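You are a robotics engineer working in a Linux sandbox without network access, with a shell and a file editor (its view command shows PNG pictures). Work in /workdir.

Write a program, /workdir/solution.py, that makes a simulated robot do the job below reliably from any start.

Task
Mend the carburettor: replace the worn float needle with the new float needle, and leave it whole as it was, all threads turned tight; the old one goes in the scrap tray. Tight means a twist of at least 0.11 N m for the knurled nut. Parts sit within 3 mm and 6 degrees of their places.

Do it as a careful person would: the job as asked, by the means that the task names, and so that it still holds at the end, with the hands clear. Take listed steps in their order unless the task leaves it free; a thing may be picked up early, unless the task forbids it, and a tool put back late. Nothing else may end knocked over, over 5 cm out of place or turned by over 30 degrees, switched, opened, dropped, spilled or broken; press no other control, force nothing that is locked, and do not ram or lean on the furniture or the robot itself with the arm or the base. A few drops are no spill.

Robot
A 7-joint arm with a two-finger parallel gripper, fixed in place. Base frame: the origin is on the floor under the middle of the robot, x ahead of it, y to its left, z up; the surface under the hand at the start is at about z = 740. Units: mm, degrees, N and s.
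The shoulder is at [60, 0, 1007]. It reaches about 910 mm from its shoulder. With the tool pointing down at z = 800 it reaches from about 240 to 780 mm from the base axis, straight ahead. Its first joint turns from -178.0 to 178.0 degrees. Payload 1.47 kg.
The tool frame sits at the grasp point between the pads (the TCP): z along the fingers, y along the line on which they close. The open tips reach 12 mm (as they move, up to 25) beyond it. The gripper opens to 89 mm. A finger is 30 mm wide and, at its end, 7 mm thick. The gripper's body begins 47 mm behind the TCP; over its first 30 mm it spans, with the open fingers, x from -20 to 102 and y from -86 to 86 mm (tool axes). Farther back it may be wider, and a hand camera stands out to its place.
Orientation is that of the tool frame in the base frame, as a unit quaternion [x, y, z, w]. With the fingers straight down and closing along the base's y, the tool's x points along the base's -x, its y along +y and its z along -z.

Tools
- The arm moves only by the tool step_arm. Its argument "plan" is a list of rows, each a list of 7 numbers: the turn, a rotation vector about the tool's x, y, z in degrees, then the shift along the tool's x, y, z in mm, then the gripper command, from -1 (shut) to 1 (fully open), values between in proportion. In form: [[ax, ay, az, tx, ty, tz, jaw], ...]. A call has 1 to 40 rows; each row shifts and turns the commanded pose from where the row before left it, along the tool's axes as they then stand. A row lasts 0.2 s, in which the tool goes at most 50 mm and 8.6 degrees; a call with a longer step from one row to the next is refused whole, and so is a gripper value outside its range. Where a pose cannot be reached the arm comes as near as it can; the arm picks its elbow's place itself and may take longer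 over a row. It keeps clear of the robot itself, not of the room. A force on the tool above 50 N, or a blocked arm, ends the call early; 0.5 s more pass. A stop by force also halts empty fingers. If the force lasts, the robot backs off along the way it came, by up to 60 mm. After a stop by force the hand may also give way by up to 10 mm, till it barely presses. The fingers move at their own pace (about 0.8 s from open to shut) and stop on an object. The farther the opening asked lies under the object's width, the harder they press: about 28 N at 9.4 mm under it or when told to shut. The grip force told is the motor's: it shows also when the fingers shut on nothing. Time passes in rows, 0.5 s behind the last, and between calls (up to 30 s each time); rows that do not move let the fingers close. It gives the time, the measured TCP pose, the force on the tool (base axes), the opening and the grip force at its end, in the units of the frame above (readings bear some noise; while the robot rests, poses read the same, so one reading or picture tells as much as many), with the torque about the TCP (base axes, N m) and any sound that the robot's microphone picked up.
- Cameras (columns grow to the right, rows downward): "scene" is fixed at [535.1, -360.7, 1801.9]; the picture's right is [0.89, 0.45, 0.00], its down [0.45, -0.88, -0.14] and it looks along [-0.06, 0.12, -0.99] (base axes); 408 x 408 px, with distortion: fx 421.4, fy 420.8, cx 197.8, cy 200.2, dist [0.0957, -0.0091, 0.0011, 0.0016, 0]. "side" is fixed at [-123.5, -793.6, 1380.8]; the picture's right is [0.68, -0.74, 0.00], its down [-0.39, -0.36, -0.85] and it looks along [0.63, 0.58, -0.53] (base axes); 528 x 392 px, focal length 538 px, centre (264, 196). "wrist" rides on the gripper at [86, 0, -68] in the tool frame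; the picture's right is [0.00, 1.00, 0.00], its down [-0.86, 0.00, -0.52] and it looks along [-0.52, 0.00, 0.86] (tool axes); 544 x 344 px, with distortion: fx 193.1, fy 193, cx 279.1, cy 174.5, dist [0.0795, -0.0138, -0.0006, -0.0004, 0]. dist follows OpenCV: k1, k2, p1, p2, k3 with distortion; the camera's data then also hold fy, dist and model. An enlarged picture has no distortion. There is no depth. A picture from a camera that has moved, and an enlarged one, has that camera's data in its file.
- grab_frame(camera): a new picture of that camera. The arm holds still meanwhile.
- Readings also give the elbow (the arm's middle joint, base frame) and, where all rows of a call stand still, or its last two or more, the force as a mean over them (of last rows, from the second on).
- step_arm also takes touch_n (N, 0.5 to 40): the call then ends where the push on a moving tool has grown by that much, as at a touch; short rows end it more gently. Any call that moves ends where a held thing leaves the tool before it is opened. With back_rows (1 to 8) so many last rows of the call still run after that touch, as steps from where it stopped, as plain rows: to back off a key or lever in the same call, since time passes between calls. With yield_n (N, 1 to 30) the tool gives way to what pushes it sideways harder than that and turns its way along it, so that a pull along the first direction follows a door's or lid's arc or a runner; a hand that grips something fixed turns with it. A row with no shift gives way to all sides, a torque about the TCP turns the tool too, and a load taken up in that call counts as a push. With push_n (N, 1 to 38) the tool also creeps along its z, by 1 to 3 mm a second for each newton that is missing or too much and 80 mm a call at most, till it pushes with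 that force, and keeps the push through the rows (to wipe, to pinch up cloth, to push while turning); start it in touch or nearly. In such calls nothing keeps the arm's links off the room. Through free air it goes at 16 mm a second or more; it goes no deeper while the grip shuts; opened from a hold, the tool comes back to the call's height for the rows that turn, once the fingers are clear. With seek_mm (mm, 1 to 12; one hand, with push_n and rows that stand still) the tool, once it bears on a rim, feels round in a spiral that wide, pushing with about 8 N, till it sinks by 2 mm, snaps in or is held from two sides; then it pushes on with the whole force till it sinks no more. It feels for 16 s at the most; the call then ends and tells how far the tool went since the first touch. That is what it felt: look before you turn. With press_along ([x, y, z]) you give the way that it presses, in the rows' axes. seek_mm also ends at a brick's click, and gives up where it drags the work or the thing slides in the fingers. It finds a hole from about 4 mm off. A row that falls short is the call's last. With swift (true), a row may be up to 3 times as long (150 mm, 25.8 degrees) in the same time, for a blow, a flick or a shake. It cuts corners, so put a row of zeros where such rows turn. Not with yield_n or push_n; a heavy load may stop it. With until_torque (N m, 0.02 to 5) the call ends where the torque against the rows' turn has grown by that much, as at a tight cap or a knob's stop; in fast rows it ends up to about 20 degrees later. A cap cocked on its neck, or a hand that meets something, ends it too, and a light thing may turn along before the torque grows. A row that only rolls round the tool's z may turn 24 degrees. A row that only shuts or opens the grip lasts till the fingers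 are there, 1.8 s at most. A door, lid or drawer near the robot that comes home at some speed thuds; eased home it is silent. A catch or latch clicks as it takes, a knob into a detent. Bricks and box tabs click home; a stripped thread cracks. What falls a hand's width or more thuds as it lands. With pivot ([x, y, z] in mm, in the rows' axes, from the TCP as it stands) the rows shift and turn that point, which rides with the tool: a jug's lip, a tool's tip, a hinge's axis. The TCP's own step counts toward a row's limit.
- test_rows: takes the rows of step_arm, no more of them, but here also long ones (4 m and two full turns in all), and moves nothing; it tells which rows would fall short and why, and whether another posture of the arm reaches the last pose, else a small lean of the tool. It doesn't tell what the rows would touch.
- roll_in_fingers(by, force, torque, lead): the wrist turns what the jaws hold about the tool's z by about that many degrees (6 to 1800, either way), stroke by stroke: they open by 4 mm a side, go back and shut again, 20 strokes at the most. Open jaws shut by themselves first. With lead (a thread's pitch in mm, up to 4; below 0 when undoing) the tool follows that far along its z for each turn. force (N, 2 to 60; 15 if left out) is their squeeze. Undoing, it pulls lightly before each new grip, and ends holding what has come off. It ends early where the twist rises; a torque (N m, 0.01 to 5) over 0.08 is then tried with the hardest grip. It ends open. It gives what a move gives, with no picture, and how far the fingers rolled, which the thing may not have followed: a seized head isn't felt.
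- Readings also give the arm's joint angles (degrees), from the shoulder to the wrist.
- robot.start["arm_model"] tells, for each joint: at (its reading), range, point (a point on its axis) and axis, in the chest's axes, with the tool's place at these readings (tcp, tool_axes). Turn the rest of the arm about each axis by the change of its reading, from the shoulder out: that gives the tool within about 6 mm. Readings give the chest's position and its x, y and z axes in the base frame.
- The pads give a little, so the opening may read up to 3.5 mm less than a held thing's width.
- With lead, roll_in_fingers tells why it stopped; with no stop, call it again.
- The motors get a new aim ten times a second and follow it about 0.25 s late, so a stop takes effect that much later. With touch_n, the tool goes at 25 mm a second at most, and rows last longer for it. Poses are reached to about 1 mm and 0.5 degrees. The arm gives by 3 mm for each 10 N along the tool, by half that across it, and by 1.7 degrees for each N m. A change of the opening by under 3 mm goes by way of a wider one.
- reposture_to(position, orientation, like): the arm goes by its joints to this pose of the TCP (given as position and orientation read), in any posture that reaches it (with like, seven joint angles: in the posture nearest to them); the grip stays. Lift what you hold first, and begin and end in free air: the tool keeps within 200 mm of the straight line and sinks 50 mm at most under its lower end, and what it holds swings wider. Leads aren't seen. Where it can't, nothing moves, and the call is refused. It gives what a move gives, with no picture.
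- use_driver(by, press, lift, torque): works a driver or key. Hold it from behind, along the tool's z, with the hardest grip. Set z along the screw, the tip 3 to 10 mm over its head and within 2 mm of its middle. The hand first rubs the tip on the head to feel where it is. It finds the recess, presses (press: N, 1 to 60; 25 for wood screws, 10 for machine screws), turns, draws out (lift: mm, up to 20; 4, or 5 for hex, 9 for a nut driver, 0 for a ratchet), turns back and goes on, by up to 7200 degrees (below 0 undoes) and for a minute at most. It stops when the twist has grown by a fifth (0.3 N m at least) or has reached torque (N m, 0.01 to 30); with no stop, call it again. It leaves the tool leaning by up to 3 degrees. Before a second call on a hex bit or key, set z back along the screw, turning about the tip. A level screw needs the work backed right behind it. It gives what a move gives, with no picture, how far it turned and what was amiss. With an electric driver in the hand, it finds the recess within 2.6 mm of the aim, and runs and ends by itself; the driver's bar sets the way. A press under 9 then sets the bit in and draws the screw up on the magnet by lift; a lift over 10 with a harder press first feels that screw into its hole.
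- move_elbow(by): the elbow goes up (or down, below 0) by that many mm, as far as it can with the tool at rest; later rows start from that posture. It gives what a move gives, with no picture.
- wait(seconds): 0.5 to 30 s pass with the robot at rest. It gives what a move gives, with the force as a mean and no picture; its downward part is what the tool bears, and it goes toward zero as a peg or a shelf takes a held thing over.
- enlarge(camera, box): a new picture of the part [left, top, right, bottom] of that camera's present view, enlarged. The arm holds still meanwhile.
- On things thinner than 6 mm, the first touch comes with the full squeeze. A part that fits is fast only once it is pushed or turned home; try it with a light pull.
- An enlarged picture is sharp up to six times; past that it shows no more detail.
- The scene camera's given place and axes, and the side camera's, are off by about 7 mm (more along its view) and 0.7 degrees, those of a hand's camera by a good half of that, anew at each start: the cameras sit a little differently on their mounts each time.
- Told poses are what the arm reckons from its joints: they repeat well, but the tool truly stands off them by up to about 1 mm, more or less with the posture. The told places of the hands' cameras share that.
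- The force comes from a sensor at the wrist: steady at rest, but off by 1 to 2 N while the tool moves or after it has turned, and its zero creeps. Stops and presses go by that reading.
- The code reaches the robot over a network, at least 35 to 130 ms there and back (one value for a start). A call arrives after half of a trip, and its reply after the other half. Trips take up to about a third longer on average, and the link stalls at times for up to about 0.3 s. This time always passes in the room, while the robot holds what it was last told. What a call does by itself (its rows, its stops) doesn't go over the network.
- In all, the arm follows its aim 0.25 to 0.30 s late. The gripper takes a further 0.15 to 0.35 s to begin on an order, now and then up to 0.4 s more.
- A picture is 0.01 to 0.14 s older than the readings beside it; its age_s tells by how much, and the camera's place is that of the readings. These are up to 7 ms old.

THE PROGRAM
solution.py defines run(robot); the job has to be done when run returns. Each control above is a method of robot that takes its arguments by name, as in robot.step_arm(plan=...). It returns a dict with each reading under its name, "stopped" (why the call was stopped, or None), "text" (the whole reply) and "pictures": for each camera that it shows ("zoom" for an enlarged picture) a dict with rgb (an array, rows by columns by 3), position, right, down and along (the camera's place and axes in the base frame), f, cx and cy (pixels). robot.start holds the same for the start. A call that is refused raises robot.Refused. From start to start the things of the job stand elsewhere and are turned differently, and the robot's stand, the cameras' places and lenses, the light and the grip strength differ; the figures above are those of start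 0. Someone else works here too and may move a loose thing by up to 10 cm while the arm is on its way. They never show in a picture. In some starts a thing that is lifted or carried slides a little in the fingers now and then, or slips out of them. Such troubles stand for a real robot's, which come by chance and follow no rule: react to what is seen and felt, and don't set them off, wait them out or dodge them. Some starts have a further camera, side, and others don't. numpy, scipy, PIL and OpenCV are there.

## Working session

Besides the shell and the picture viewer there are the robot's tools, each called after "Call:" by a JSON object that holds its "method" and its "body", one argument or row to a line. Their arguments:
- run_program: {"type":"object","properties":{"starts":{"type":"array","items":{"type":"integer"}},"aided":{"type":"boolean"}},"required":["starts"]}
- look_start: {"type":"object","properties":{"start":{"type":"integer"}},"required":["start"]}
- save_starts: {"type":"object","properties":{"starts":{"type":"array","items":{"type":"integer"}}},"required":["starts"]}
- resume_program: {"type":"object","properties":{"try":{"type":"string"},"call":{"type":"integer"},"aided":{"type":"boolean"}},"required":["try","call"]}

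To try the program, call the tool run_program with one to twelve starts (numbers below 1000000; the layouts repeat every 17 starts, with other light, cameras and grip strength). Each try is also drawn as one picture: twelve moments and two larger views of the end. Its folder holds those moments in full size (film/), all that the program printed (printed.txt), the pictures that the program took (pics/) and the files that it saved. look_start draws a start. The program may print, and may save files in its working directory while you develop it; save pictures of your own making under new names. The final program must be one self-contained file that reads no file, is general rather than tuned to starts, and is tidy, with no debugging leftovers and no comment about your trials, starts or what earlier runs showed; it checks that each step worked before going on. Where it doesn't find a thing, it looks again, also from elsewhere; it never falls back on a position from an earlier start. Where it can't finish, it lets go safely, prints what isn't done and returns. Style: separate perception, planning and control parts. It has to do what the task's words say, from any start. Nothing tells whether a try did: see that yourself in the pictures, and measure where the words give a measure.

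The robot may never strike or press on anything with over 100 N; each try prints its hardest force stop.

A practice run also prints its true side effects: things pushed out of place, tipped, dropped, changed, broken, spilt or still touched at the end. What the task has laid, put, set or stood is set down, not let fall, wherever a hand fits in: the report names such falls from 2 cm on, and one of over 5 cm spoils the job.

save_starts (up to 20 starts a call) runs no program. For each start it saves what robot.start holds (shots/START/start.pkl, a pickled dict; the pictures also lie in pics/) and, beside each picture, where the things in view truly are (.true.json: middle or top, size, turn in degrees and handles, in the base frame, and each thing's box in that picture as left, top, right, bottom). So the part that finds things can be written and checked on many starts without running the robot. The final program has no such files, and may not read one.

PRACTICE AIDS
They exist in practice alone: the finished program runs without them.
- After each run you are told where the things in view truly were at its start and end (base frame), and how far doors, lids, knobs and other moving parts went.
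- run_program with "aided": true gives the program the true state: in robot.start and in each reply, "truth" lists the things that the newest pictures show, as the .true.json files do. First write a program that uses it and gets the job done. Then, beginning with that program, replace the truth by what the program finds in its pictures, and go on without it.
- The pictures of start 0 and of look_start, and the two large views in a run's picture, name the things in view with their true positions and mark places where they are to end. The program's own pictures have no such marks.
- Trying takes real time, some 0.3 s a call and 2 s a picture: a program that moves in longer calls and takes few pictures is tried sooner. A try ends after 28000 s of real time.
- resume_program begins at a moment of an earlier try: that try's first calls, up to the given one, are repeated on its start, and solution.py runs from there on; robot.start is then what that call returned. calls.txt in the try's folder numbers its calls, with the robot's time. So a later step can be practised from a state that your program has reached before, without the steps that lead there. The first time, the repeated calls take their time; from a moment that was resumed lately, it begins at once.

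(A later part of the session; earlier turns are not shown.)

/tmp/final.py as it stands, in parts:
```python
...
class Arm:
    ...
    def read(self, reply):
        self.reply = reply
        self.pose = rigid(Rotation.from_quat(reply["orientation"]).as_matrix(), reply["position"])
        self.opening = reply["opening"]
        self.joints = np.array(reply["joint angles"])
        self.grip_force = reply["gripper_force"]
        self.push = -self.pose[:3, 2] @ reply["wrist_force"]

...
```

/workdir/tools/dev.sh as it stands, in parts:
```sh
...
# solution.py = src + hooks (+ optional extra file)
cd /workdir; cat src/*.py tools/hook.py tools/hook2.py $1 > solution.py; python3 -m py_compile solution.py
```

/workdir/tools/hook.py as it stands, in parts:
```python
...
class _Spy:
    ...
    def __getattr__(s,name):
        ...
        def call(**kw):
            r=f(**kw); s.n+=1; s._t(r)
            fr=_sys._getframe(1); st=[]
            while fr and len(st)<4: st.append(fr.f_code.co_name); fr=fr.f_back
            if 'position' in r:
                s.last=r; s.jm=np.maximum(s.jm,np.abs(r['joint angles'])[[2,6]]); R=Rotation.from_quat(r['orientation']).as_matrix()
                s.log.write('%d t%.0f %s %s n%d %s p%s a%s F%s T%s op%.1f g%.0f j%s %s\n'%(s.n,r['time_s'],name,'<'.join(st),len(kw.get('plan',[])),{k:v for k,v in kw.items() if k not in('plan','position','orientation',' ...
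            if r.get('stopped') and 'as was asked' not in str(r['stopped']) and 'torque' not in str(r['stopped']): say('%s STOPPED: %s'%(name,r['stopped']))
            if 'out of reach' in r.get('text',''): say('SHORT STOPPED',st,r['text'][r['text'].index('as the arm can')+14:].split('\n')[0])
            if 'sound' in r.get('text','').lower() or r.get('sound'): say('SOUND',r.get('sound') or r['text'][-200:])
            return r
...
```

```bash
cd /workdir; python3 - <<'E'
s=open('tools/hook.py').read()
s=s.replace("if 'out of reach' in r.get('text',''): say","if name=='step_arm' and 'out of reach' in r.get('text',''): say")
open('tools/hook.py','w').write(s)
E
cat src/00_head.py src/10_geometry.py src/20_parts.py src/22_shapes.py src/24_things.py src/30_perception.py
```

```text
"""Replace the worn float needle of the carburettor.

In order: geometry, what is known about the parts, perception, planning, control, and the job itself.
Lengths are in mm and angles in degrees; a pose is a 4 x 4 matrix.
"""
from collections import namedtuple
from contextlib import suppress
from dataclasses import dataclass, replace
from functools import cached_property, lru_cache, partial
from itertools import chain, islice, product

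import cv2
import numpy as np
from scipy.spatial import ConvexHull
from scipy.spatial.transform import Rotation


class Trouble(Exception):
    """A step could not be done."""


class Mishap(Trouble):
    """Something went wrong that a fresh look and another try may mend."""


# ======================================================================================================
# Geometry
# ======================================================================================================

def wrap(angle, period=360.0):
    return (angle + period / 2) % period - period / 2


def rigid(rotation=np.eye(3), position=(0, 0, 0)):
    pose = np.eye(4)
    pose[:3, :3] = rotation
    pose[:3, 3] = position
    return pose


def shift(x=0.0, y=0.0, z=0.0):
    return rigid(position=(x, y, z))


def turn(axis, angle):
    return rigid(Rotation.from_euler(axis, angle, degrees=True).as_matrix())


def upright(position, yaw=0.0):
    return shift(*position) @ turn("z", yaw)


def inverse(pose):
    return rigid(pose[:3, :3].T, -pose[:3, :3].T @ pose[:3, 3])


def carry(pose, points):
    return np.asarray(points, float) @ pose[:3, :3].T + pose[:3, 3]


def place_of(pose):
    return pose[:3, 3].copy()


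def bearing(vector):
    return float(np.degrees(np.arctan2(vector[1], vector[0])))


def yaw_of(pose):
    return bearing(pose[:3, 0])


def is_upright(pose):
    return pose[2, 2] > 0.9


def angle_between(one, other):
    return float(np.degrees(Rotation.from_matrix(one[:3, :3].T @ other[:3, :3]).magnitude()))


def distance(one, other):
    return float(np.linalg.norm(one[:3, 3] - other[:3, 3]))


def between(one, other, share):
    """The pose that lies this share of the way from one to the other."""
    step = inverse(one) @ other
    twist = Rotation.from_matrix(step[:3, :3]).as_rotvec()
    return one @ rigid(Rotation.from_rotvec(share * twist).as_matrix(), share * step[:3, 3])


def hand_pose(position, yaw, tilt=0.0):
    """The tool pointing down, its camera side toward `yaw`; a positive tilt raises the camera."""
    return upright(position, yaw) @ turn("x", 180) @ turn("y", tilt)


def hand_angles(pose):
    """Yaw and tilt of a hand whose fingers close along a level line."""
    yaw = bearing(pose[:3, 1]) + 90
    return wrap(yaw), float(np.degrees(np.arctan2(pose[2, 0], -pose[2, 2])))


def box(x, y, z):
    """Corners of a box, from its range along each axis."""
    return np.array(list(product(x, y, z)), float)


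def walls(x, y, z):
    """Four boxes round the origin, from their inner and outer distances along x and y."""
    return [wall * (side, side, 1) for wall in (box(x, (-y[1], y[1]), z), box((-x[1], x[1]), y, z)) for side in (-1, 1)]


def rounded(x, y, z, radius, count=6):
    """Corners of a box whose upright edges are rounded."""
    points = []
    for quarter, (cx, cy) in enumerate([(x[1], y[1]), (x[0], y[1]), (x[0], y[0]), (x[1], y[0])]):
        middle = np.radians(90 * quarter + 45)
        centre = np.array([cx, cy]) - radius * np.sign([np.cos(middle), np.sin(middle)])
        for angle in np.radians(90 * quarter + np.linspace(0, 90, count)):
            points += [[*(centre + radius * np.array([np.cos(angle), np.sin(angle)])), h] for h in z]
    return np.array(points)


def lathed(*profile, at=(0, 0), count=32):
    """Corners of an upright round solid, from pairs of radius and height."""
    angles = np.linspace(0, 2 * np.pi, count, endpoint=False)
    return np.array([[at[0] + r * np.cos(a), at[1] + r * np.sin(a), h] for r, h in profile for a in angles])


def skin(corners, spacing):
    """Points spread over the faces of the box round these corners."""
    low, high = corners.min(0), corners.max(0)
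    axes = [np.linspace(a, b, max(2, int(np.ceil((b - a) / spacing)) + 1)) for a, b in zip(low, high)]
    grid = np.stack(np.meshgrid(*axes), -1).reshape(-1, 3)
    return grid[(np.isclose(grid, low) | np.isclose(grid, high)).any(1)]


def pebble(x, y, z, radius):
    """Corners of a box with all its edges rounded."""
    rings = []
    for angle in np.radians([0, 30, 60, 90]):
        inset, rise = radius * (1 - np.cos(angle)), radius * (1 - np.sin(angle))
        rings.append(rounded((x[0] + inset, x[1] - inset), (y[0] + inset, y[1] - inset),
                             (z[0] + rise, z[1] - rise), radius - inset, 4))
    return np.vstack(rings)


# ======================================================================================================
# The parts and the hand
# ======================================================================================================
# Each thing has its origin under its middle.  The carburettor's lies on the bench under the stud, with
# x toward its mouth; chamber and float have the same axes when they are fitted.

BENCH = 740.0
SHOULDER = np.array([60.0, 0.0, 1007.0])
FULL_OPENING = 89.0
UPRIGHT = np.eye(4)


def tip_reach(opening):
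    """How far the finger tips reach beyond the TCP: they swing on 55 mm links."""
    return float(np.sqrt(55.0 ** 2 - (opening / 2 - 9.0) ** 2) - 30.0)


# What the cameras look for: convex solids and flat marks, each with a cue and a material.  A cue weighs
# the logarithms of red, green and blue so that the sum is higher inside the outline than outside; ANY
# takes every edge.  A material's tint is the logarithm of red and of blue over green, less the bench's.
WARM, RED, BLUE = (5, 0, -5), (12, -12, 0), (-5, 0, 5)
DARK, LIGHT, ANY = (-1.5, -1.5, -1.5), (1.5, 1.5, 1.5), (0, 0, 0)
BENCH_TINT = (-0.15, -0.22)
TINTS = dict(bench=(0, 0), blue=(-0.02, 0.33), grey=(0.2, 0.06), cream=(0.27, -0.19), brass=(0.39, -0.64),
             brown=(0.46, -0.18), red=(0.9, 0.1))
Solid = namedtuple("Solid", "corners cue material facing", defaults=(None, 0))


def mark(corners, cue, facing=1, material=None):
    """A flat outline that shows only from above (facing 1) or only from below (-1)."""
    return Solid(corners, cue, material, facing)


def moved(pose, solids):
    return [solid._replace(corners=carry(pose, solid.corners)) for solid in solids]


def mirrored(solids):
    return solids + [solid._replace(corners=solid.corners * (1, -1, 1)) for solid in solids]


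def against(ground, solids):
    """The solids as they show before a ground: where a colour gives no cue there, any edge has to do."""
    def stands_out(solid):
        return ground == "bench" or solid.material == "red" or ground == "grey" and solid.cue == WARM

    return [solid if solid.cue is None or stands_out(solid) else
            solid._replace(cue=ANY, material=None if solid.material == ground else solid.material) for solid in solids]


def finger_shape(opening, cue=None):
    half, tip = opening / 2, tip_reach(opening)

    def slab(width, inner, outer, start, end, radius):
        flat = rounded((-width, width), (tip - start, tip - end), (half + inner, half + outer), radius, 4)
        return flat[:, [0, 2, 1]]

    return mirrored([Solid(slab(14.5, 0, 2.5, 33, 1.4, 2.2), cue), Solid(slab(16, 2, 6.9, 35, 0.7, 2.7), cue),
                     Solid(slab(8, 6, 13.9, 45, 10.7, 1), cue), Solid(slab(17, -2, 30, 70, 29, 1), None)])


def needle_shape(cue, body, tip):
    return [Solid(lathed((0.9, 0), (2.7, 2.8)), cue, tip),
            Solid(lathed((2.7, 2.8), (3.5, 4.4), (3.5, 16.8), (2.0, 17.7)), cue, body),
            Solid(lathed((2.0, 17.7), (2.0, 20.1)), cue, body)]


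NUT_SHAPE = [Solid(lathed((10.7, 4.2), (10.7, 13.2), (10.2, 14)), WARM, "brass"),
             Solid(lathed((8.3, 0), (8.3, 4.2)), WARM, "brass"),
             mark(lathed((10.2, 14)), ANY), mark(lathed((3, 0)), DARK, -1)]
CHAMBER_TOP = [mark(rounded((-35, 35), (-29, 29), (33.1,), 7), ANY, material="grey")]
CHAMBER_SHAPE = [Solid(rounded((-35, 35), (-29, 29), (0, 33.1), 7), ANY, "grey"), *CHAMBER_TOP,
                 mark(lathed((7.5, 35)), ANY), mark(rounded((-33, 33), (-27, 27), (0,), 5.5), DARK, -1)]
FLOAT_SHAPE = mirrored([Solid(pebble((-24.7, 9), (8.1, 22.5), (0.2, 23.8), 4.3), WARM, "cream"),
                        Solid(box((6.4, 26.3), (8.1, 10), (20.6, 22.7)), WARM, "brass"),
                        Solid(box((24.3, 26.3), (8.1, 10), (8.3, 22.7)), WARM)]) + [
    Solid(box((10.9, 21.3), (-9, 9), (21.1, 22.1)), WARM, "brass"),
    Solid(lathed((1.2, -16), (1.2, 16), at=(25.3, 8.3), count=12)[:, [0, 2, 1]], LIGHT)]
NEW_NEEDLE_SHAPE = needle_shape(RED, "grey", "red") + [mark(lathed((3.5, 16.8)), LIGHT), mark(lathed((2, 20.1)), ANY)]
WORN_NEEDLE_SHAPE = needle_shape(RED, "brown", "brown")
BODY_SHAPE = [Solid(box((-74.5, 54.7), (-40, 40), (0, 6)), BLUE, "blue"),
              Solid(box((-55.3, -50.3), (-30, 30), (5, 66)), BLUE),
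              Solid(box((-50, 52), (-18, 18), (32, 68)), None, "grey"),
              Solid(rounded((-37, 37), (-31, 31), (66, 72), 7), None)]
CARB_SHAPE = BODY_SHAPE + moved(shift(z=72), CHAMBER_TOP) + moved(shift(z=107), NUT_SHAPE)

# How the hand may hold a part.  A grip has the hand's pose in the part's frame, the openings when shut and
# open, and a rank, lowest first.  A pinch is a line of the part along which the fingers can close, and the
# points of its sides that they can take.
Grip = namedtuple("Grip", "frame width gap rank", defaults=(0,))
Pinch = namedtuple("Pinch", "axis width points")


@dataclass(eq=False)
class Thing:
    name: str
    bulk: list                  # convex solids that the hand keeps clear of
    shape: list = ()
    period: float = 180.0       # a turn about its z by this much leaves it the same; 0 if it is round
    tumbles: tuple = ()         # turns from upright after which it can also rest
    lean: float = 18.0          # how far it may lean when it is let go
    grips: tuple = ()           # for taking it off the carburettor and fitting it
    pinches: tuple = ()         # for any other move
    home: np.ndarray = None     # its place on the carburettor
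    berth: tuple = (-140, -20)  # about where it is laid by: along the bench from the carburettor, far from the edge
    draw: float = 30.0          # how far it rises to come clear of that place
    posts: float = 0.0          # how high over the bench the open fingers land there
    lid: tuple = None           # a plain patch of its top: half length and width, the radius of a boss in it, height
    ledge: tuple = None         # height and material of its top, on which a loose part can lie

    @cached_property
    def corners(self):
        return np.vstack(self.bulk)

    @cached_property
    def middle(self):
        return (self.corners.min(0) + self.corners.max(0)) / 2

    @cached_property
    def radius(self):
        return float(np.linalg.norm(self.corners - self.middle, axis=1).max())

    def resting(self, attitude):
        """Its pose on a point of a level surface when it is turned like this."""
        spin = rigid(attitude[:3, :3])
        return shift(*-carry(spin, self.middle)[:2], -carry(spin, self.corners)[:, 2].min()) @ spin

    @cached_property
    def rests(self):
        return [UPRIGHT] + [self.resting(tumble) for tumble in self.tumbles]

    def leanings(self, rest):
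        """A rest, then poses on an edge from which the part settles into that rest."""
        leans = product("xy", (self.lean, -self.lean)) if self.lean else ()
        return [rest] + [self.resting(turn(axis, angle) @ rest) for axis, angle in leans]

    def twins(self, pose, step=15):
        """The poses that cannot be told from this one; a round thing's lie `step` apart."""
        return [pose @ turn("z", angle) for angle in np.arange(0, 360, self.period or step)]


def from_above(position, yaws, width, gap, rank=0):
    return [Grip(hand_pose(position, yaw), width, gap, rank) for yaw in yaws]


X, Y, Z = np.eye(3)
ON_SIDE, ON_END, ON_HEAD = turn("x", 90), turn("y", 90), turn("y", 180)

NUT = Thing("nut", [lathed((11, 0), (11, 14), count=12)], NUT_SHAPE, 0, (ON_END, ON_HEAD),
            grips=from_above((0, 0, 27), [0], 22, 34), home=shift(z=107), berth=(-20, 90), draw=20, lid=(4, 4, 0, 14),
            pinches=[Pinch(Y, 22, [(0, 0, 9), (0, 0, 6)]), Pinch(Z, 14, [(0, 0, 7)])])
CHAMBER = Thing("chamber", [box((-35, 35), (-29, 29), (0, 33.1)), lathed((7.5, 33), (7.5, 35), count=8)],
                CHAMBER_SHAPE, 180, (ON_SIDE, ON_END, ON_HEAD),
                grips=from_above((0, 0, 29), [0, 180], 58, 74) + from_above((0, 0, 26), [90, -90], 70, 84, 1),
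                home=shift(z=72), draw=60, lid=(30, 24, 13, 33.1), ledge=(33.1, "grey"),
                pinches=[Pinch(Y, 58, [(0, 0, z) for z in (17, 26, 8)]),
                         Pinch(X, 70, [(0, 0, z) for z in (17, 26, 8)])])
FLOAT = Thing("float", [box((-24.7, 26.5), (-22.5, 22.5), (0, 24))], FLOAT_SHAPE, 360,
              (ON_SIDE, turn("x", -90), ON_END, turn("y", -90), ON_HEAD),
              grips=from_above((-6, 0, 33), [0, 180], 45, 57), home=shift(z=72), berth=(-30, -70), draw=60,
              pinches=[Pinch(Y, 45, [(x, 0, 12) for x in (-7, 2, -17)]),
                       Pinch(X, 51, [(0.8, 0, 15)]), Pinch(Z, 24, [(-8, y, 12) for y in (-16, 16)])])
NEW_NEEDLE = Thing("new needle", [lathed((3.5, 0), (3.5, 20), count=12)], NEW_NEEDLE_SHAPE, 0, (ON_END,), 0,
                   grips=from_above((8, 0, 36.5), [0], 7, 20) + from_above((8, 0, 36.5), [180], 7, 20, 1),
                   home=shift(16.1, 0, 72), posts=84,
                   pinches=[Pinch(Y, 7, [(0, 0, z) for z in (14, 10, 6)]), Pinch(Z, 20, [(0, 0, 10)])])
WORN_NEEDLE = replace(NEW_NEEDLE, name="worn needle", shape=WORN_NEEDLE_SHAPE)
NEEDLES = (NEW_NEEDLE, WORN_NEEDLE)

CARB = Thing("carburettor", [box((-75, 55), (-40, 40), (0, 6)), box((-56, -40), (-31, 31), (0, 67)),
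                             box((-45, 52), (-19, 19), (30, 69)), box((-13, 13), (-13, 13), (0, 32)),
                             box((11, 21), (-43, 0), (51, 62)), box((-23, -13), (-31, 0), (44, 54)),
                             box((-38, 38), (-32, 32), (64, 72)), *walls((30.5, 37), (24.5, 31), (72, 77.5)),
                             lathed((5.5, 72), (5.5, 101), (3, 114), count=8),
                             lathed((5.8, 72), (5.8, 80), at=(16.1, 0), count=8),
                             box((21, 30), (11, 14), (72, 84)), box((21, 30), (-14, -11), (72, 84))],
             CARB_SHAPE, 360, ledge=(72, "grey"))
PLATES = [Thing("strip of the foot plate", [box((-x, x), (-y, y), (0, 6))], home=shift(*middle), ledge=(6, "blue"))
          for middle, x, y in (((0, -27), 55, 13), ((0, 27), 55, 13), ((-65, 0), 10, 40))]
BLOCK = Thing("needle block", [box((-35, 35), (-28, 28), (0, 20))],
              [Solid(box((-35, 35), (-28, 28), (0, 20)), RED, "brown")], ledge=(20, "brown"))
TRAY = Thing("scrap tray", [*walls((47, 55), (35, 43), (0, 25)), box((-50, 50), (-38, 38), (0, 4))],
             [Solid(rounded((-55, 55), (-42.5, 42.5), (25,), 13), WARM, "brass")], ledge=(4, "brass"))
LEAFLET = Thing("leaflet", [np.array([[x, y, z] for x in (-210, 210) for y, z in ((-97, 0), (97, 0), (0, 266))])])
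WALL = Thing("wall", [box((-2000, 2000), (0, 300), (0, 1500))])


# ======================================================================================================
# Perception
# ======================================================================================================

class View:
    """One picture, with the pose of the camera that took it."""

    def __init__(self, picture, pose=None):
        axes = np.column_stack([picture["right"], picture["down"], picture["along"]])
        self.pose = rigid(axes, picture["position"]) if pose is None else pose
        self.rgb = np.asarray(picture["rgb"])
        self.size = np.array(self.rgb.shape[1::-1])
        self.focal = np.array([picture["f"], picture.get("fy", picture["f"])])
        self.centre = np.array([picture["cx"], picture["cy"]]) - 0.5
        self.dist = np.array(picture.get("dist", np.zeros(5)), float)
        self.hand, self.opening = None, None

    def project(self, points):
        local = (np.asarray(points, float) - self.pose[:3, 3]) @ self.pose[:3, :3]
        depth = np.maximum(local[..., 2], 1e-3)
        x, y = np.clip(local[..., 0] / depth, -2, 2), np.clip(local[..., 1] / depth, -1.5, 1.5)
        k1, k2, p1, p2, _ = self.dist
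        r2 = x * x + y * y
        radial = 1 + k1 * r2 + k2 * r2 * r2
        return self.centre + self.focal * np.stack([x * radial + 2 * p1 * x * y + p2 * (r2 + 2 * x * x),
                                                    y * radial + 2 * p2 * x * y + p1 * (r2 + 2 * y * y)], -1)

    def shows(self, pixels, border=0):
        return ((pixels >= border) & (pixels <= self.size - 1 - border)).all(-1)

    def lookup(self, image, pixels):
        """The image's values at these pixels."""
        at = np.clip(np.rint(pixels).astype(int), 0, self.size - 1)
        return image[at[..., 1], at[..., 0]]

    def mask(self, outlines, grow=0):
        """The pixels inside the convex hulls of these sets of pixels."""
        image = np.zeros(self.size[::-1], np.uint8)
        for pixels in outlines:
            cv2.fillConvexPoly(image, cv2.convexHull(np.rint(8 * pixels).astype(np.int32)), 1, shift=3)
        return cv2.dilate(image, np.ones((2 * grow + 1,) * 2, np.uint8)) > 0

    @cached_property
    def logs(self):
        """Logarithms of the colours: light and shade add the same to all three."""
        return np.log(cv2.GaussianBlur(self.rgb.astype(np.float32), (0, 0), 0.7) + 6)

    @cached_property
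    def materials(self):
        """For each pixel, how much its tint looks like each material's; the bench gives the colour cast."""
        tints = self.logs[..., ::2] - self.logs[..., 1:2]
        sample, cast = tints[::4, ::4].reshape(-1, 2), np.array(BENCH_TINT)
        for radius in (0.12, 0.09, 0.07, 0.05):
            near = sample[np.linalg.norm(sample - cast, axis=1) < radius]
            cast = (near.sum(0) + 0.02 * len(sample) * cast) / (len(near) + 0.02 * len(sample))
        gaps = np.linalg.norm(tints[:, :, None] - cast - np.array(list(TINTS.values())), axis=3)
        weights = np.exp(-gaps / 0.03) + 1e-30
        return (weights / weights.sum(2, keepdims=True)).astype(np.float32)

    @cached_property
    def hidden(self):
        """The pixels that the hand's own fingers cover."""
        if self.hand is None:
            return self.mask([])
        outlines = [self.project(carry(self.hand, solid.corners)) for solid in finger_shape(self.opening)]
        return self.mask(outlines, 3)

    def cover(self, solids):
        """Leaves out the pixels behind these sets of corners."""
        self.hidden = self.hidden | self.mask(map(self.project, solids))

    def pixels_per_mm(self, point):
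        return self.focal[0] / max((point - self.pose[:3, 3]) @ self.pose[:3, 2], 1.0)


class Eyes:
    """Takes pictures, and knows how the hand camera truly sits on the hand."""

    def __init__(self, robot, arm):
        self.robot, self.arm = robot, arm
        self.first = robot.start["pictures"]
        self.mount = inverse(arm.pose) @ View(self.first["wrist"]).pose
        self.first_views = [self.view_of(camera, picture) for camera, picture in self.first.items()]

    def view_of(self, camera, picture):
        if camera != "wrist":
            return View(picture)
        view = View(picture, self.arm.pose @ self.mount)
        view.hand, view.opening = self.arm.pose, self.arm.opening
        return view

    def picture(self, camera="wrist"):
        return self.view_of(camera, self.robot.grab_frame(camera=camera)["pictures"][camera])

    def close_up(self, point, radius, camera="wrist"):
        """An enlarged picture of what lies within `radius` of the point."""
        whole = self.view_of(camera, self.first[camera])
        corners = whole.project(point + radius * np.vstack([whole.pose[:3, :2].T, -whole.pose[:3, :2].T]))
        half = whole.size * np.clip(((corners.max(0) - corners.min(0)) / whole.size).max(), 1 / 6, 1) / 2
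        centre = np.clip(whole.project(point), half, whole.size - half)
        window = [int(round(edge)) for edge in (*(centre - half), *(centre + half))]
        return self.view_of(camera, self.robot.enlarge(camera=camera, box=window)["pictures"]["zoom"])

    def calibrate(self):
        """Finds the hand camera's true place on the hand from its pictures of the fingers."""
        sights = []
        for opening in (8, 40, 70):
            self.arm.set_opening(opening)
            view = self.close_up(carry(self.arm.pose, (5, 0, 12)), max(22, 0.36 * opening + 12))
            view.hand = None
            sights.append((view, moved(inverse(self.mount), finger_shape(self.arm.opening, DARK))))
        camera = sights[0][0].pose
        fit = fit_outline(sights, camera, (12, 12, 16, 0, 0, 0), camera[:3, :3])
        fit = fit_outline(sights, fit.pose, (1, 1, 1, 0.1, 0.1, 0.1), camera[:3, :3])
        if fit.support < 0.4:
            raise Mishap("the fingers do not show clearly")
        self.mount = self.mount @ inverse(fit.pose) @ camera
```

```bash
cd /workdir; cat src/40_planning.py src/42_routes.py src/44_moves.py
```

```text
# ======================================================================================================
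# Planning
# ======================================================================================================

TOUCHING = 0.8      # how far a planned pose may reach into a surface that is found by touch


class Kinematics:
    """The arm's postures with the elbow up."""

    def __init__(self, start):
        model = start["arm_model"]
        chest = rigid(np.array(start["chest axes"]).T, start["chest position"])
        self.readings = np.array(model["at"])
        self.limits = np.array(model["range"])
        self.points = carry(chest, model["point"])
        self.axes = np.array(model["axis"]) @ chest[:3, :3].T
        self.axes /= np.linalg.norm(self.axes, axis=1, keepdims=True)
        self.tool = rigid(Rotation.from_quat(start["orientation"]).as_matrix(), start["position"])

    def forward(self, joints):
        """The tool's pose, and a point on each joint's axis and its direction."""
        turns = Rotation.from_rotvec(self.axes * (joints - self.readings)[:, None], degrees=True).as_matrix()
        rotation, offset, points, axes = np.eye(3), np.zeros(3), [], []
        for point, axis, step in zip(self.points, self.axes, turns):
            points.append(rotation @ point + offset)
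            axes.append(rotation @ axis)
            rotation = rotation @ step
            offset = points[-1] - rotation @ point
        return rigid(rotation, offset) @ self.tool, np.array(points), np.array(axes)

    def posture(self, pose, margin=15.0):
        """Joint angles that reach the pose with a margin to their ends and with a bent elbow, or None."""
        azimuth = bearing(carry(pose, (0, 0, -200)) - SHOULDER)
        joints = np.array([azimuth, 10, 0, 90, 0, 80, wrap(azimuth - hand_angles(pose)[0])])
        free = [0, 1, 3, 4, 5, 6]
        for _ in range(30):
            tool, points, axes = self.forward(joints)
            twist = Rotation.from_matrix(pose[:3, :3] @ tool[:3, :3].T).as_rotvec()
            error = np.r_[pose[:3, 3] - tool[:3, 3], 200 * twist]
            if np.linalg.norm(error) < 1:
                joints[6] = wrap(joints[6])
                room = np.minimum(joints - self.limits[:, 0], self.limits[:, 1] - joints)
                usable = min(room.min(), 3 * (joints[3] - 31), joints[5] - 2) > margin
                return joints if usable else None
            jacobian = np.c_[np.cross(axes, tool[:3, 3] - points), 200 * axes][free].T
            step = np.linalg.solve(jacobian.T @ jacobian + 100 * np.eye(6), jacobian.T @ error)
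            joints[free] += np.degrees(step) * min(1.0, 0.4 / np.abs(step).max())
        return None

    def reaches(self, pose):
        return self.posture(pose, 3.0) is not None

    def ceiling(self, pose, step=20.0):
        """How high the hand can rise from this pose."""
        while pose[2, 3] < BENCH + 400 and self.reaches(shift(z=step) @ pose):
            pose = shift(z=step) @ pose
        return pose[2, 3]


@lru_cache(maxsize=None)
def hand_cloud(opening):
    """Points on the hand (tool frame), and the room that each is to keep round itself."""
    half, tip = opening / 2, tip_reach(opening)
    knuckle = (54 + 0.8 * half, -38 - 0.62 * half)
    link = np.vstack([np.linspace((half + 19, tip - 46), knuckle, 7), np.linspace(knuckle, (50, -110), 7),
                      [np.subtract(knuckle, (0, 12))]])
    finger = [(rounded((-16, 16), (tip - 16, tip), (half, half + 7), 2.7)[:, [0, 2, 1]], 0.0),
              (skin(box((-14, 14), (half, half + 7), (tip - 12, tip)), 4), 0.0),
              (skin(box((-16, 16), (half, half + 7), (tip - 45, tip - 8)), 7), 0.6),
              (skin(box((-8, 8), (half + 7, half + 14), (tip - 45, tip - 10)), 7), 0.6),
              (skin(box((-15, 15), (half, half + 19), (-55, tip - 43)), 11), 2.0),
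              (np.array([(x, y, z) for x in (-8, 8) for y, z in link]), 2.0)]
    pieces = [(points * (1, side, 1), margin) for points, margin in finger for side in (-1, 1)]
    pieces += [(skin(box((-23, 30), (-52, 52), (-140, -50)), 14), 4.0),
               (skin(box((-57, -25), (-17, 17), (-125, -80)), 12), 4.0),
               (skin(box((77, 107), (-17, 17), (-105, -63)), 12), 4.0),
               (skin(box((30, 90), (-10, 10), (-160, -95)), 20), 4.0),
               (skin(box((-40, 40), (-40, 40), (-290, -140)), 27), 10.0)]
    return (np.vstack([points for points, _ in pieces]),
            np.concatenate([np.full(len(points), margin) for points, margin in pieces]))


def underside(pose, opening):
    """The height of the hand's lowest point."""
    cloud, margins = hand_cloud(round(opening))
    return float((cloud @ pose[2, :3] + pose[2, 3] - margins).min())


class Obstacle:
    """A convex solid, grown by a margin for what is unsure about its place; finger tips may touch its top."""

    def __init__(self, corners, margin):
        faces = np.unique(ConvexHull(corners).equations.round(4), axis=0)
        self.normals = faces[:, :3]
        self.offsets = faces[:, 3:] - np.where(faces[:, 2:3] > 0.99, -TOUCHING, margin)

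    def heights(self, points):
        return self.normals @ np.atleast_2d(points).T + self.offsets

    def hides(self, eye, points):
        """Whether the line from the eye to each point passes through the solid."""
        near, far = self.heights(eye), self.heights(points)
        crossing = near / np.where(near == far, 1e-9, near - far)
        enter = np.where(near > 0, np.where(far > 0, 2.0, crossing), 0.0).max(0)
        leave = np.where((near <= 0) & (far > 0), crossing, 1.0).min(0)
        return enter < leave


def is_over(thing, pose, points, inset=0.0):
    """Whether the points lie over the upright thing."""
    offsets = carry(inverse(pose), points) - thing.middle
    return (np.abs(offsets) < np.ptp(thing.corners, axis=0) / 2 - inset)[..., :2].all(-1)


Ground = namedtuple("Ground", "height material pose bears")     # `bears` tells which points lie over it


class Room:
    """What stands on and round the bench, and where that leaves room for the hand."""

    def __init__(self, kinematics):
        self.kinematics = kinematics
        self.poses, self.obstacles = {}, {}
        self.bumps = []         # poses of the hand at which it met something that it had not seen
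        self.misses = []        # places at which the fingers did not find a part that had been seen there
        self.hazards = []       # solids in which a missing part may lie
        self.floor = BENCH
        self.bench, self.half_width = UPRIGHT, np.inf

    def put(self, thing, pose, margin=1.0):
        self.poses[thing] = pose
        self.obstacles[thing] = [Obstacle(carry(pose, corners), margin) for corners in thing.bulk]

    def remove(self, thing):
        self.poses.pop(thing, None)
        self.obstacles.pop(thing, None)

    def beware(self, top):
        """Keeps the hand out of the room under a point."""
        self.hazards.append(Obstacle(top + lathed((60, -150), (60, 0), count=8), 1.0))

    def lose(self, thing, pose):
        """Guesses where a part is that has dropped from a pose.  A big one may be perched on the carburettor."""
        below = upright((*pose[:2, 3], self.floor), yaw_of(pose))
        self.put(thing, self.home(thing) if is_over(CARB, self.poses[CARB], place_of(pose)) else below, 8)
        if thing.period:
            self.beware(carry(self.poses[CARB], (0, 0, 145)))

    def home(self, thing):
        return self.poses[CARB] @ thing.home

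    def at_home(self, thing, pose, within=8.0):
        return np.linalg.norm(carry(pose, thing.middle) - carry(self.home(thing), thing.middle)) < within

    def seated(self, thing, pose):
        """The part's exact place on the carburettor, if a pose that was seen is close to it; else that pose."""
        seats = (seat for seat in thing.twins(self.home(thing), 360) if self.at_home(thing, pose, 2.5)
                 and (angle_between(seat, pose) < 4.5 if thing.period else is_upright(pose)))
        return next(seats, pose)

    def is_fitted(self, thing):
        """Whether the part was last seen sitting properly on the carburettor."""
        return thing in self.poses and self.at_home(thing, self.poses[thing], 1e-6)

    def ledges(self, thing):
        """The tops of other things on which a part can lie."""
        return [Ground(pose[2, 3] + other.ledge[0], other.ledge[1], pose, partial(is_over, other, pose))
                for other, pose in self.poses.items()
                if other.ledge and other is not thing and is_upright(pose) and thing.radius < 1.5 * other.radius]

    def ground(self, thing, pose):
        """What a part at rest lies on."""
        middle, bottom = carry(pose, thing.middle), carry(pose, thing.corners)[:, 2].min()
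        bench = Ground(self.floor, "bench", self.bench, partial(self.on_bench, inset=thing.radius / 3))
        ledges = [ledge for ledge in self.ledges(thing) if ledge.bears(middle) and bottom > ledge.height - 3]
        return max(ledges, key=lambda ledge: ledge.height, default=bench)

    def overhangs(self):
        """The corners of the solids that can hide a part on the foot plate."""
        things = [CARB, CHAMBER] if self.is_fitted(CHAMBER) else [CARB]
        solids = [carry(self.poses[thing], corners) for thing in things for corners in thing.bulk]
        lowest = (-np.inf, -np.inf, self.floor + 22)
        return [np.maximum(corners, lowest) for corners in solids if corners[:, 2].max() > lowest[2]]

    def solids(self, ignore):
        return [solid for thing, solids in self.obstacles.items() if thing not in ignore for solid in solids]

    def distances(self, points, ignore=()):
        flat, nearest = np.reshape(points, (-1, 3)), 500.0
        for solid in self.solids(ignore):
            nearest = np.minimum(nearest, solid.heights(flat).max(0))
        return np.broadcast_to(nearest, len(flat)).reshape(np.shape(points)[:-1])

    def gap_to(self, thing, points):
        return self.distances(points, [other for other in self.poses if other is not thing])

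    def in_sight(self, eye, points, ignore=()):
        flat = np.reshape(points, (-1, 3))
        hidden = np.zeros(len(flat), bool)
        for solid in self.solids(ignore):
            hidden |= solid.hides(eye, flat)
        return ~hidden.reshape(np.shape(points)[:-1])

    def on_bench(self, points, inset):
        """Whether the points lie over the stretch of the bench where the work is."""
        return (np.abs(carry(inverse(self.bench), points)[..., :2]) < (480, self.half_width - inset)).all(-1)

    def over_bench(self, pose, opening):
        return underside(pose, opening) > self.floor - TOUCHING

    def clearance(self, pose, opening, ignore=(), caution=1.0):
        """The least room left round the hand, beyond `caution` times the room that it is to keep."""
        if not self.over_bench(pose, opening):
            return -np.inf
        cloud, margins = hand_cloud(round(opening))
        cloud = carry(pose, cloud)
        gaps = np.min([self.distances(cloud, ignore), *(solid.heights(cloud).max(0) for solid in self.hazards)], 0)
        return float((gaps - caution * margins).min())

    def is_open_above(self, pose, opening, ignore):
        return all(self.clearance(shift(z=rise) @ pose, opening, ignore) >= 0 for rise in (15, 30, 45, 60))

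    def is_barred(self, pose):
        """Whether the hand has more than once met something unseen on its way to this pose."""
        return sum(distance(pose, bump) < 6 and angle_between(pose, bump) < 15 for bump in self.bumps) > 1

    def is_decoy(self, thing, pose):
        """Whether the fingers have more than once missed a loose part that seemed to lie here."""
        middle = carry(pose, thing.middle)
        return sum(np.linalg.norm(middle - miss) < 10 for miss in self.misses) > 1 and not self.at_home(thing, pose)

    def allows(self, pose, opening, ignore=(), caution=1.0):
        return self.clearance(pose, opening, ignore, caution) >= 0 and self.kinematics.posture(pose) is not None


# ---- Ways for the hand -------------------------------------------------------------------------------

def at_height(pose, z):
    return shift(z=z - pose[2, 3]) @ pose


def glide(kinematics, start, goal, stride=14.0, swing=6.0):
    """Poses from start to goal; the hand turns the way that keeps the wrist off its ends."""
    (yaw0, tilt0), (yaw1, tilt1) = hand_angles(start), hand_angles(goal)
    change, ends = wrap(yaw1 - yaw0), [kinematics.posture(pose, 0.0) for pose in (start, goal)]
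    if ends[0] is not None and ends[1] is not None:
        expected = wrap(ends[1][0] - ends[0][0]) - (ends[1][6] - ends[0][6])
        change += 360 * round((expected - change) / 360)
    count = int(np.ceil(max(distance(start, goal) / stride, np.hypot(change, tilt1 - tilt0) / swing, 1)))
    return [hand_pose(place_of(start) + s * (place_of(goal) - place_of(start)),
                      yaw0 + s * change, tilt0 + s * (tilt1 - tilt0)) for s in np.linspace(0, 1, count + 1)]


def ramps(kinematics, start, first, last, goal):
    """Ways that slant from their lower end, which keep a load low for longer; the flattest first."""
    level = glide(kinematics, first, last)
    for count in (len(level) * eighths // 8 for eighths in (6, 5, 4, 3, 2)):
        yield [start, level[count], last] if start[2, 3] < goal[2, 3] else [first, level[-1 - count], goal]


def route(room, start, goal, opening, load=None):
    """The lowest clear way up, across and down, as its corners; `load` has points in the tool frame."""
    def clear(pose):
        return room.clearance(pose, opening) >= least and (
            load is None or room.distances(carry(pose, load)).min() > 6 and carry(pose, load)[:, 2].min() > room.floor)

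    def passable(poses):
        return all(map(clear, poses[::-5] + poses)) and all(map(room.kinematics.reaches, poses[3::3]))

    pivots = [SHOULDER + share * (place_of(end) - SHOULDER) for share in (1.0, 0.75) for end in (start, goal)]
    pivots.append(carry(room.bench, (0, -room.half_width / 2, 0)))
    lowest, ceilings = max(start[2, 3], goal[2, 3]), [room.kinematics.ceiling(end) for end in (start, goal)]
    tightest = np.clip(min(room.clearance(end, opening) for end in (start, goal)), -8, 5) - 1.5
    heights = np.arange(lowest, max(lowest + 1, BENCH + 380), 12.0)
    for least, z in chain(product((10, max(tightest, -1.5)), heights), product([tightest], heights[::-1])):
        first, last = at_height(start, min(z, ceilings[0])), at_height(goal, min(z, ceilings[1]))
        detours = ([first, *(hand_pose((*pivot[:2], z), hand_angles(end)[0]) for end in (start, goal)), last]
                   for pivot in pivots)
        ways = chain(() if load is None else ramps(room.kinematics, start, first, last, goal), [[first, last]], detours)
        for corners in ways if clear(first) and clear(last) else ():
            if passable([pose for pair in zip(corners, corners[1:]) for pose in glide(room.kinematics, *pair)]):
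                return [start, *corners, goal]
    return None


def vantages(room, mount, points, reach, yaw, opening, ignore=()):
    """Hand poses from which the camera sees the points from `reach` away or more, nearest to `yaw` first."""
    sight = (-np.sin(np.radians(20)), 0, np.cos(np.radians(20)))
    for tilt, farther in ((0, 0), (0, 55), (15, 55), (0, 130), (-15, 55), (20, 130)):
        for swing in sorted(range(-150, 181, 30), key=abs):
            hand = hand_pose((0, 0, 0), yaw + swing, tilt)
            eye = points.mean(0) - (reach + farther) * carry(hand, sight)
            hand = shift(*eye - place_of(hand @ mount)) @ hand
            if room.in_sight(eye, points, ignore).all() and room.allows(hand, opening, caution=2.5):
                yield hand


def overlooks(room, mount, point, yaw):
    """Hand poses that hold the camera high over a point, looking down."""
    for swing, (aside, tilt) in product((0, 90, -90, 180), ((0, 31), (-50, 38), (70, 20))):
        hand = hand_pose((0, 0, 0), yaw + swing, tilt)
        eye = carry(upright((*point[:2], BENCH), yaw + swing), (aside, 0, 430))
        hand = shift(*eye - place_of(hand @ mount)) @ hand
        if room.allows(hand, FULL_OPENING, caution=2.5):
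            yield hand


def turning_range(room, pose, opening, ignore):
    """The widest range of yaws, half a turn at most, through which the hand can roll at this place."""
    azimuth = bearing(place_of(pose) - SHOULDER)
    yaws = azimuth + np.arange(-145.0, 146.0, 5.0)
    for caution, needed in ((3.0, 150), (2.0, 90), (1.0, 30)):
        free = [room.allows(hand_pose(place_of(pose), yaw), opening, ignore, caution) for yaw in yaws]
        for steps in range(36, needed // 5 - 1, -1):
            firsts = [first for first in range(len(yaws) - steps) if all(free[first:first + steps + 1])]
            if firsts:
                return yaws[firsts[len(firsts) // 2]], yaws[firsts[len(firsts) // 2] + steps]
    raise Trouble("there is no room to turn the nut")


# ---- Moves of a part ---------------------------------------------------------------------------------

Move = namedtuple("Move", "source grip goal")
Shove = namedtuple("Shove", "start way goal")
APPROACH = 30.0
NEARLY_SHUT = 4.0
TILTS = (0, 10, -10, 20, -20, 30, -30, 35, -35, 40, -40, 45, 50, 55, 60)
PAD_POINTS = ((0, 15), (-7, 10), (7, 10), (0, 7), (-11, 6), (11, 6), (-5, 3.6), (5, 3.6), (-10, 3.6), (10, 3.6),
              (-13, 3.6), (13, 3.6))


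def sides_of(room, thing, pose):
    """The poses that a part may be taken for: a round one that stands free can be gripped from any side."""
    return [pose] if thing.period or abs(pose[2, 2]) < 0.9 or room.at_home(thing, pose) else thing.twins(pose)


def carrying_yaw(thing, pose, goal):
    """The yaw at which to take a part up so that the wrist need not turn on the way to the goal."""
    swing = bearing(place_of(goal) - SHOULDER) - bearing(place_of(pose) - SHOULDER)
    return yaw_of(goal @ thing.grips[0].frame) - swing


def fitting_grips(room, thing, pose, yaw):
    """The grips that serve on the carburettor, each with the pose that it is meant for."""
    def effort(pair):
        source, grip = pair
        return grip.rank, abs(wrap(yaw_of(source @ grip.frame) - yaw))

    return sorted(product(sides_of(room, thing, pose), thing.grips), key=effort) if is_upright(pose) else []


def loose_grips(room, thing, pose, yaw):
    """All other ways to hold the part, the firm ones with an upright hand first."""
    for spare, tilt, pinch in product((12, 6), TILTS, thing.pinches):
        sides = sides_of(room, thing, pose)
        lines = [(side, sign * side[:3, :3] @ pinch.axis) for side in sides for sign in (1, -1)[:1 + (len(sides) == 1)]]
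        hands = [(side, hand_pose((0, 0, 0), bearing(line) + 90) @ turn("x", -np.degrees(np.arcsin(line[2]))))
                 for side, line in lines if abs(line[2]) < 0.5]
        hands.sort(key=lambda pair: abs(wrap(yaw_of(pair[1]) - yaw)))
        for (x, depth), point, (side, hand) in product(PAD_POINTS, pinch.points, hands):
            hand = shift(*carry(side, point)) @ hand @ turn("y", tilt) @ shift(-x, 0, depth - tip_reach(pinch.width))
            yield side, Grip(inverse(side) @ hand, pinch.width, min(pinch.width + spare, FULL_OPENING - 3))


def is_level(room, hand, grip, slope=0.25):
    """Whether the fingers close along a fairly level line over the bench, at a tilt that the hand can take."""
    return abs(hand[2, 1]) < slope and -42 < hand_angles(hand)[1] < 95 and room.over_bench(hand, grip.width)


def choose_move(room, thing, grips, goals, useful=lambda goal: True):
    """The first grip with which the part can be taken up and put at one of the goals, or None."""
    def roomy(hand, grip):
        stages = ((0, grip.gap), (0, grip.width), (APPROACH / 2, grip.gap), (APPROACH, grip.gap))
        door = hand @ shift(z=-APPROACH)
        return (all(room.clearance(hand @ shift(z=-back), opening, [thing], caution) >= 0 for back, opening in stages)
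                and room.kinematics.posture(hand) is not None and room.kinematics.reaches(door)
                and room.is_open_above(door, grip.gap, [thing]) and not room.is_barred(hand))

    @lru_cache(maxsize=None)
    def serves(index):
        return useful(goals[index])

    grips = [(source, grip) for source, grip in grips if goals and is_level(room, goals[0] @ grip.frame, grip)
             and is_level(room, source @ grip.frame, grip, 0.5)]
    for caution in (2.5, 1.0):
        hopeless = set()
        for source, grip in grips:
            key = (grip.gap, *grip.frame.round(1).flat)
            if key not in hopeless and len(hopeless) < 40 and roomy(source @ grip.frame, grip):
                turns = [abs(wrap(yaw_of(goal @ grip.frame) - yaw_of(source @ grip.frame))) // 45 for goal in goals]
                for index in np.argsort(turns, kind="stable"):
                    if roomy(goals[index] @ grip.frame, grip) and serves(index):
                        return Move(source, grip, goals[index])
                hopeless.add(key)
    return None


def strokes(thing, pose, heading, overlap):
    """Poses of the nearly shut hand just behind a part, from which its tips can shove it toward a heading."""
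    frame = upright(carry(pose, thing.middle), heading)
    part = carry(inverse(frame) @ pose, thing.corners)
    rear = part[part[:, 0] < part[:, 0].min() + 2, 1].mean()
    for tilt, yaw in product((0, -7, 7, -15, 20, 45), (90, -90, 0, 180)):
        hand = hand_pose((0, 0, 0), yaw, tilt)
        cloud = carry(hand, hand_cloud(NEARLY_SHUT)[0])
        heights = cloud[:, 2] - cloud[:, 2].min()
        tips, front = cloud[heights < 3, 1], cloud[heights < np.ptp(part[:, 2]), 0].max()
        least, most = max(rear, 0) + overlap - tips.max(), min(rear, 0) - overlap - tips.min()
        for aside in ((least + most) / 2, least, most) if least <= most else ():
            yield frame @ shift(part[:, 0].min() - front - 4, aside, part[:, 2].min() - cloud[:, 2].min()) @ hand


def choose_shove(room, thing, pose, useful):
    """A way to shove a part out of a tight corner, or None."""
    corners = carry(pose, thing.corners)
    spare = min(room.distances(corners, [thing]).min(), 1.0) - 1.5
    turns = sorted(range(0, 360, 15), key=lambda angle: angle % 90 > 0)
    for overlap, turned, length in product((4, -0.5), turns, (35, 65, 95)):
        heading = bearing(pose[:3, 1]) + turned
        way = carry(turn("z", heading), (length, 0, 0))
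        slides = [shift(*share * way) for share in np.linspace(0, 1, length // 8)]
        path = np.array([carry(slide, corners) for slide in slides])
        if room.distances(path, [thing]).min() < spare or not room.on_bench(path[-1], 15).all():
            continue
        starts = (start for start in strokes(thing, pose, heading, overlap)
                  if all(room.allows(shift(z=rise) @ start, NEARLY_SHUT) for rise in (0, APPROACH / 2, APPROACH))
                  and all(room.allows(slide @ start, NEARLY_SHUT, [thing]) for slide in slides))
        for start in islice(starts, 1):
            if useful(slides[-1] @ pose):
                return Shove(start, way, slides[-1] @ pose)
    return None


def free_places(room, thing, rest, count=8):
    """Poses for a part on the open bench, well within reach and close to its berth."""
    carb = room.poses[CARB]
    points = carry(at_height(carb, room.floor), box(range(-375, 301, 15), range(-195, 196, 15), [0]))
    spare = room.distances(points + (0, 0, 3), [thing]) - thing.radius
    reach = np.linalg.norm(points[:, :2] - SHOULDER[:2], axis=1)
    usable = room.on_bench(points, 45 + thing.radius) & (spare > 32) & (reach > 320)
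    usable &= room.gap_to(CARB, points) > 55 + thing.radius / 2
    for bump in room.bumps:
        usable &= np.linalg.norm(points[:, :2] - bump[:2, 3], axis=1) > 45
    offsets = carry(inverse(carb), points)[:, :2] - thing.berth
    cost = np.linalg.norm(offsets * (1, 2), axis=1) + 0.3 * np.abs(reach - 450)
    cost += 4 * np.maximum(120 + thing.radius - room.gap_to(WALL, points), 0)
    chosen = points[usable][np.argsort(cost[usable])][:3 * count:3]
    return [shift(*point) @ attitude for point in chosen for attitude in all_round(rest, 30)]


def nearest_rests(thing, pose):
    return sorted(thing.rests, key=lambda rest: -rest[2, :3] @ pose[2, :3])


def next_move(room, thing, pose, yaw, goals=(), fitting=False):
    """A move to one of the goals (to the open bench, if none is given), one that leads toward that, or None."""
    def best(pose, places, any_grip=True, **options):
        grips = chain(fitting_grips(room, thing, pose, yaw), loose_grips(room, thing, pose, yaw) if any_grip else ())
        return choose_move(room, thing, grips, places, **options)

    def righting(pose):
        """Lists of places at which the part is nearer to upright."""
        for rest in thing.rests:
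            if rest[2, 2] > pose[2, 2] + 0.4:
                yield from (free_places(room, thing, lean) for lean in thing.leanings(rest))
        if thing is NEW_NEEDLE and not is_upright(pose) and room.is_fitted(CHAMBER):
            yield thing.twins(room.home(CHAMBER) @ shift(-24, 0, 33.1))

    def onward(pose):
        direct = best(pose, goals or free_places(room, thing, UPRIGHT), not fitting)
        return direct or next(filter(None, (best(pose, places) for places in righting(pose))), None)

    in_the_open = free_places(room, thing, nearest_rests(thing, pose)[0], 3)
    return (onward(pose) or best(pose, in_the_open, useful=onward)
            or choose_shove(room, thing, pose, lambda goal: best(goal, in_the_open)))
```

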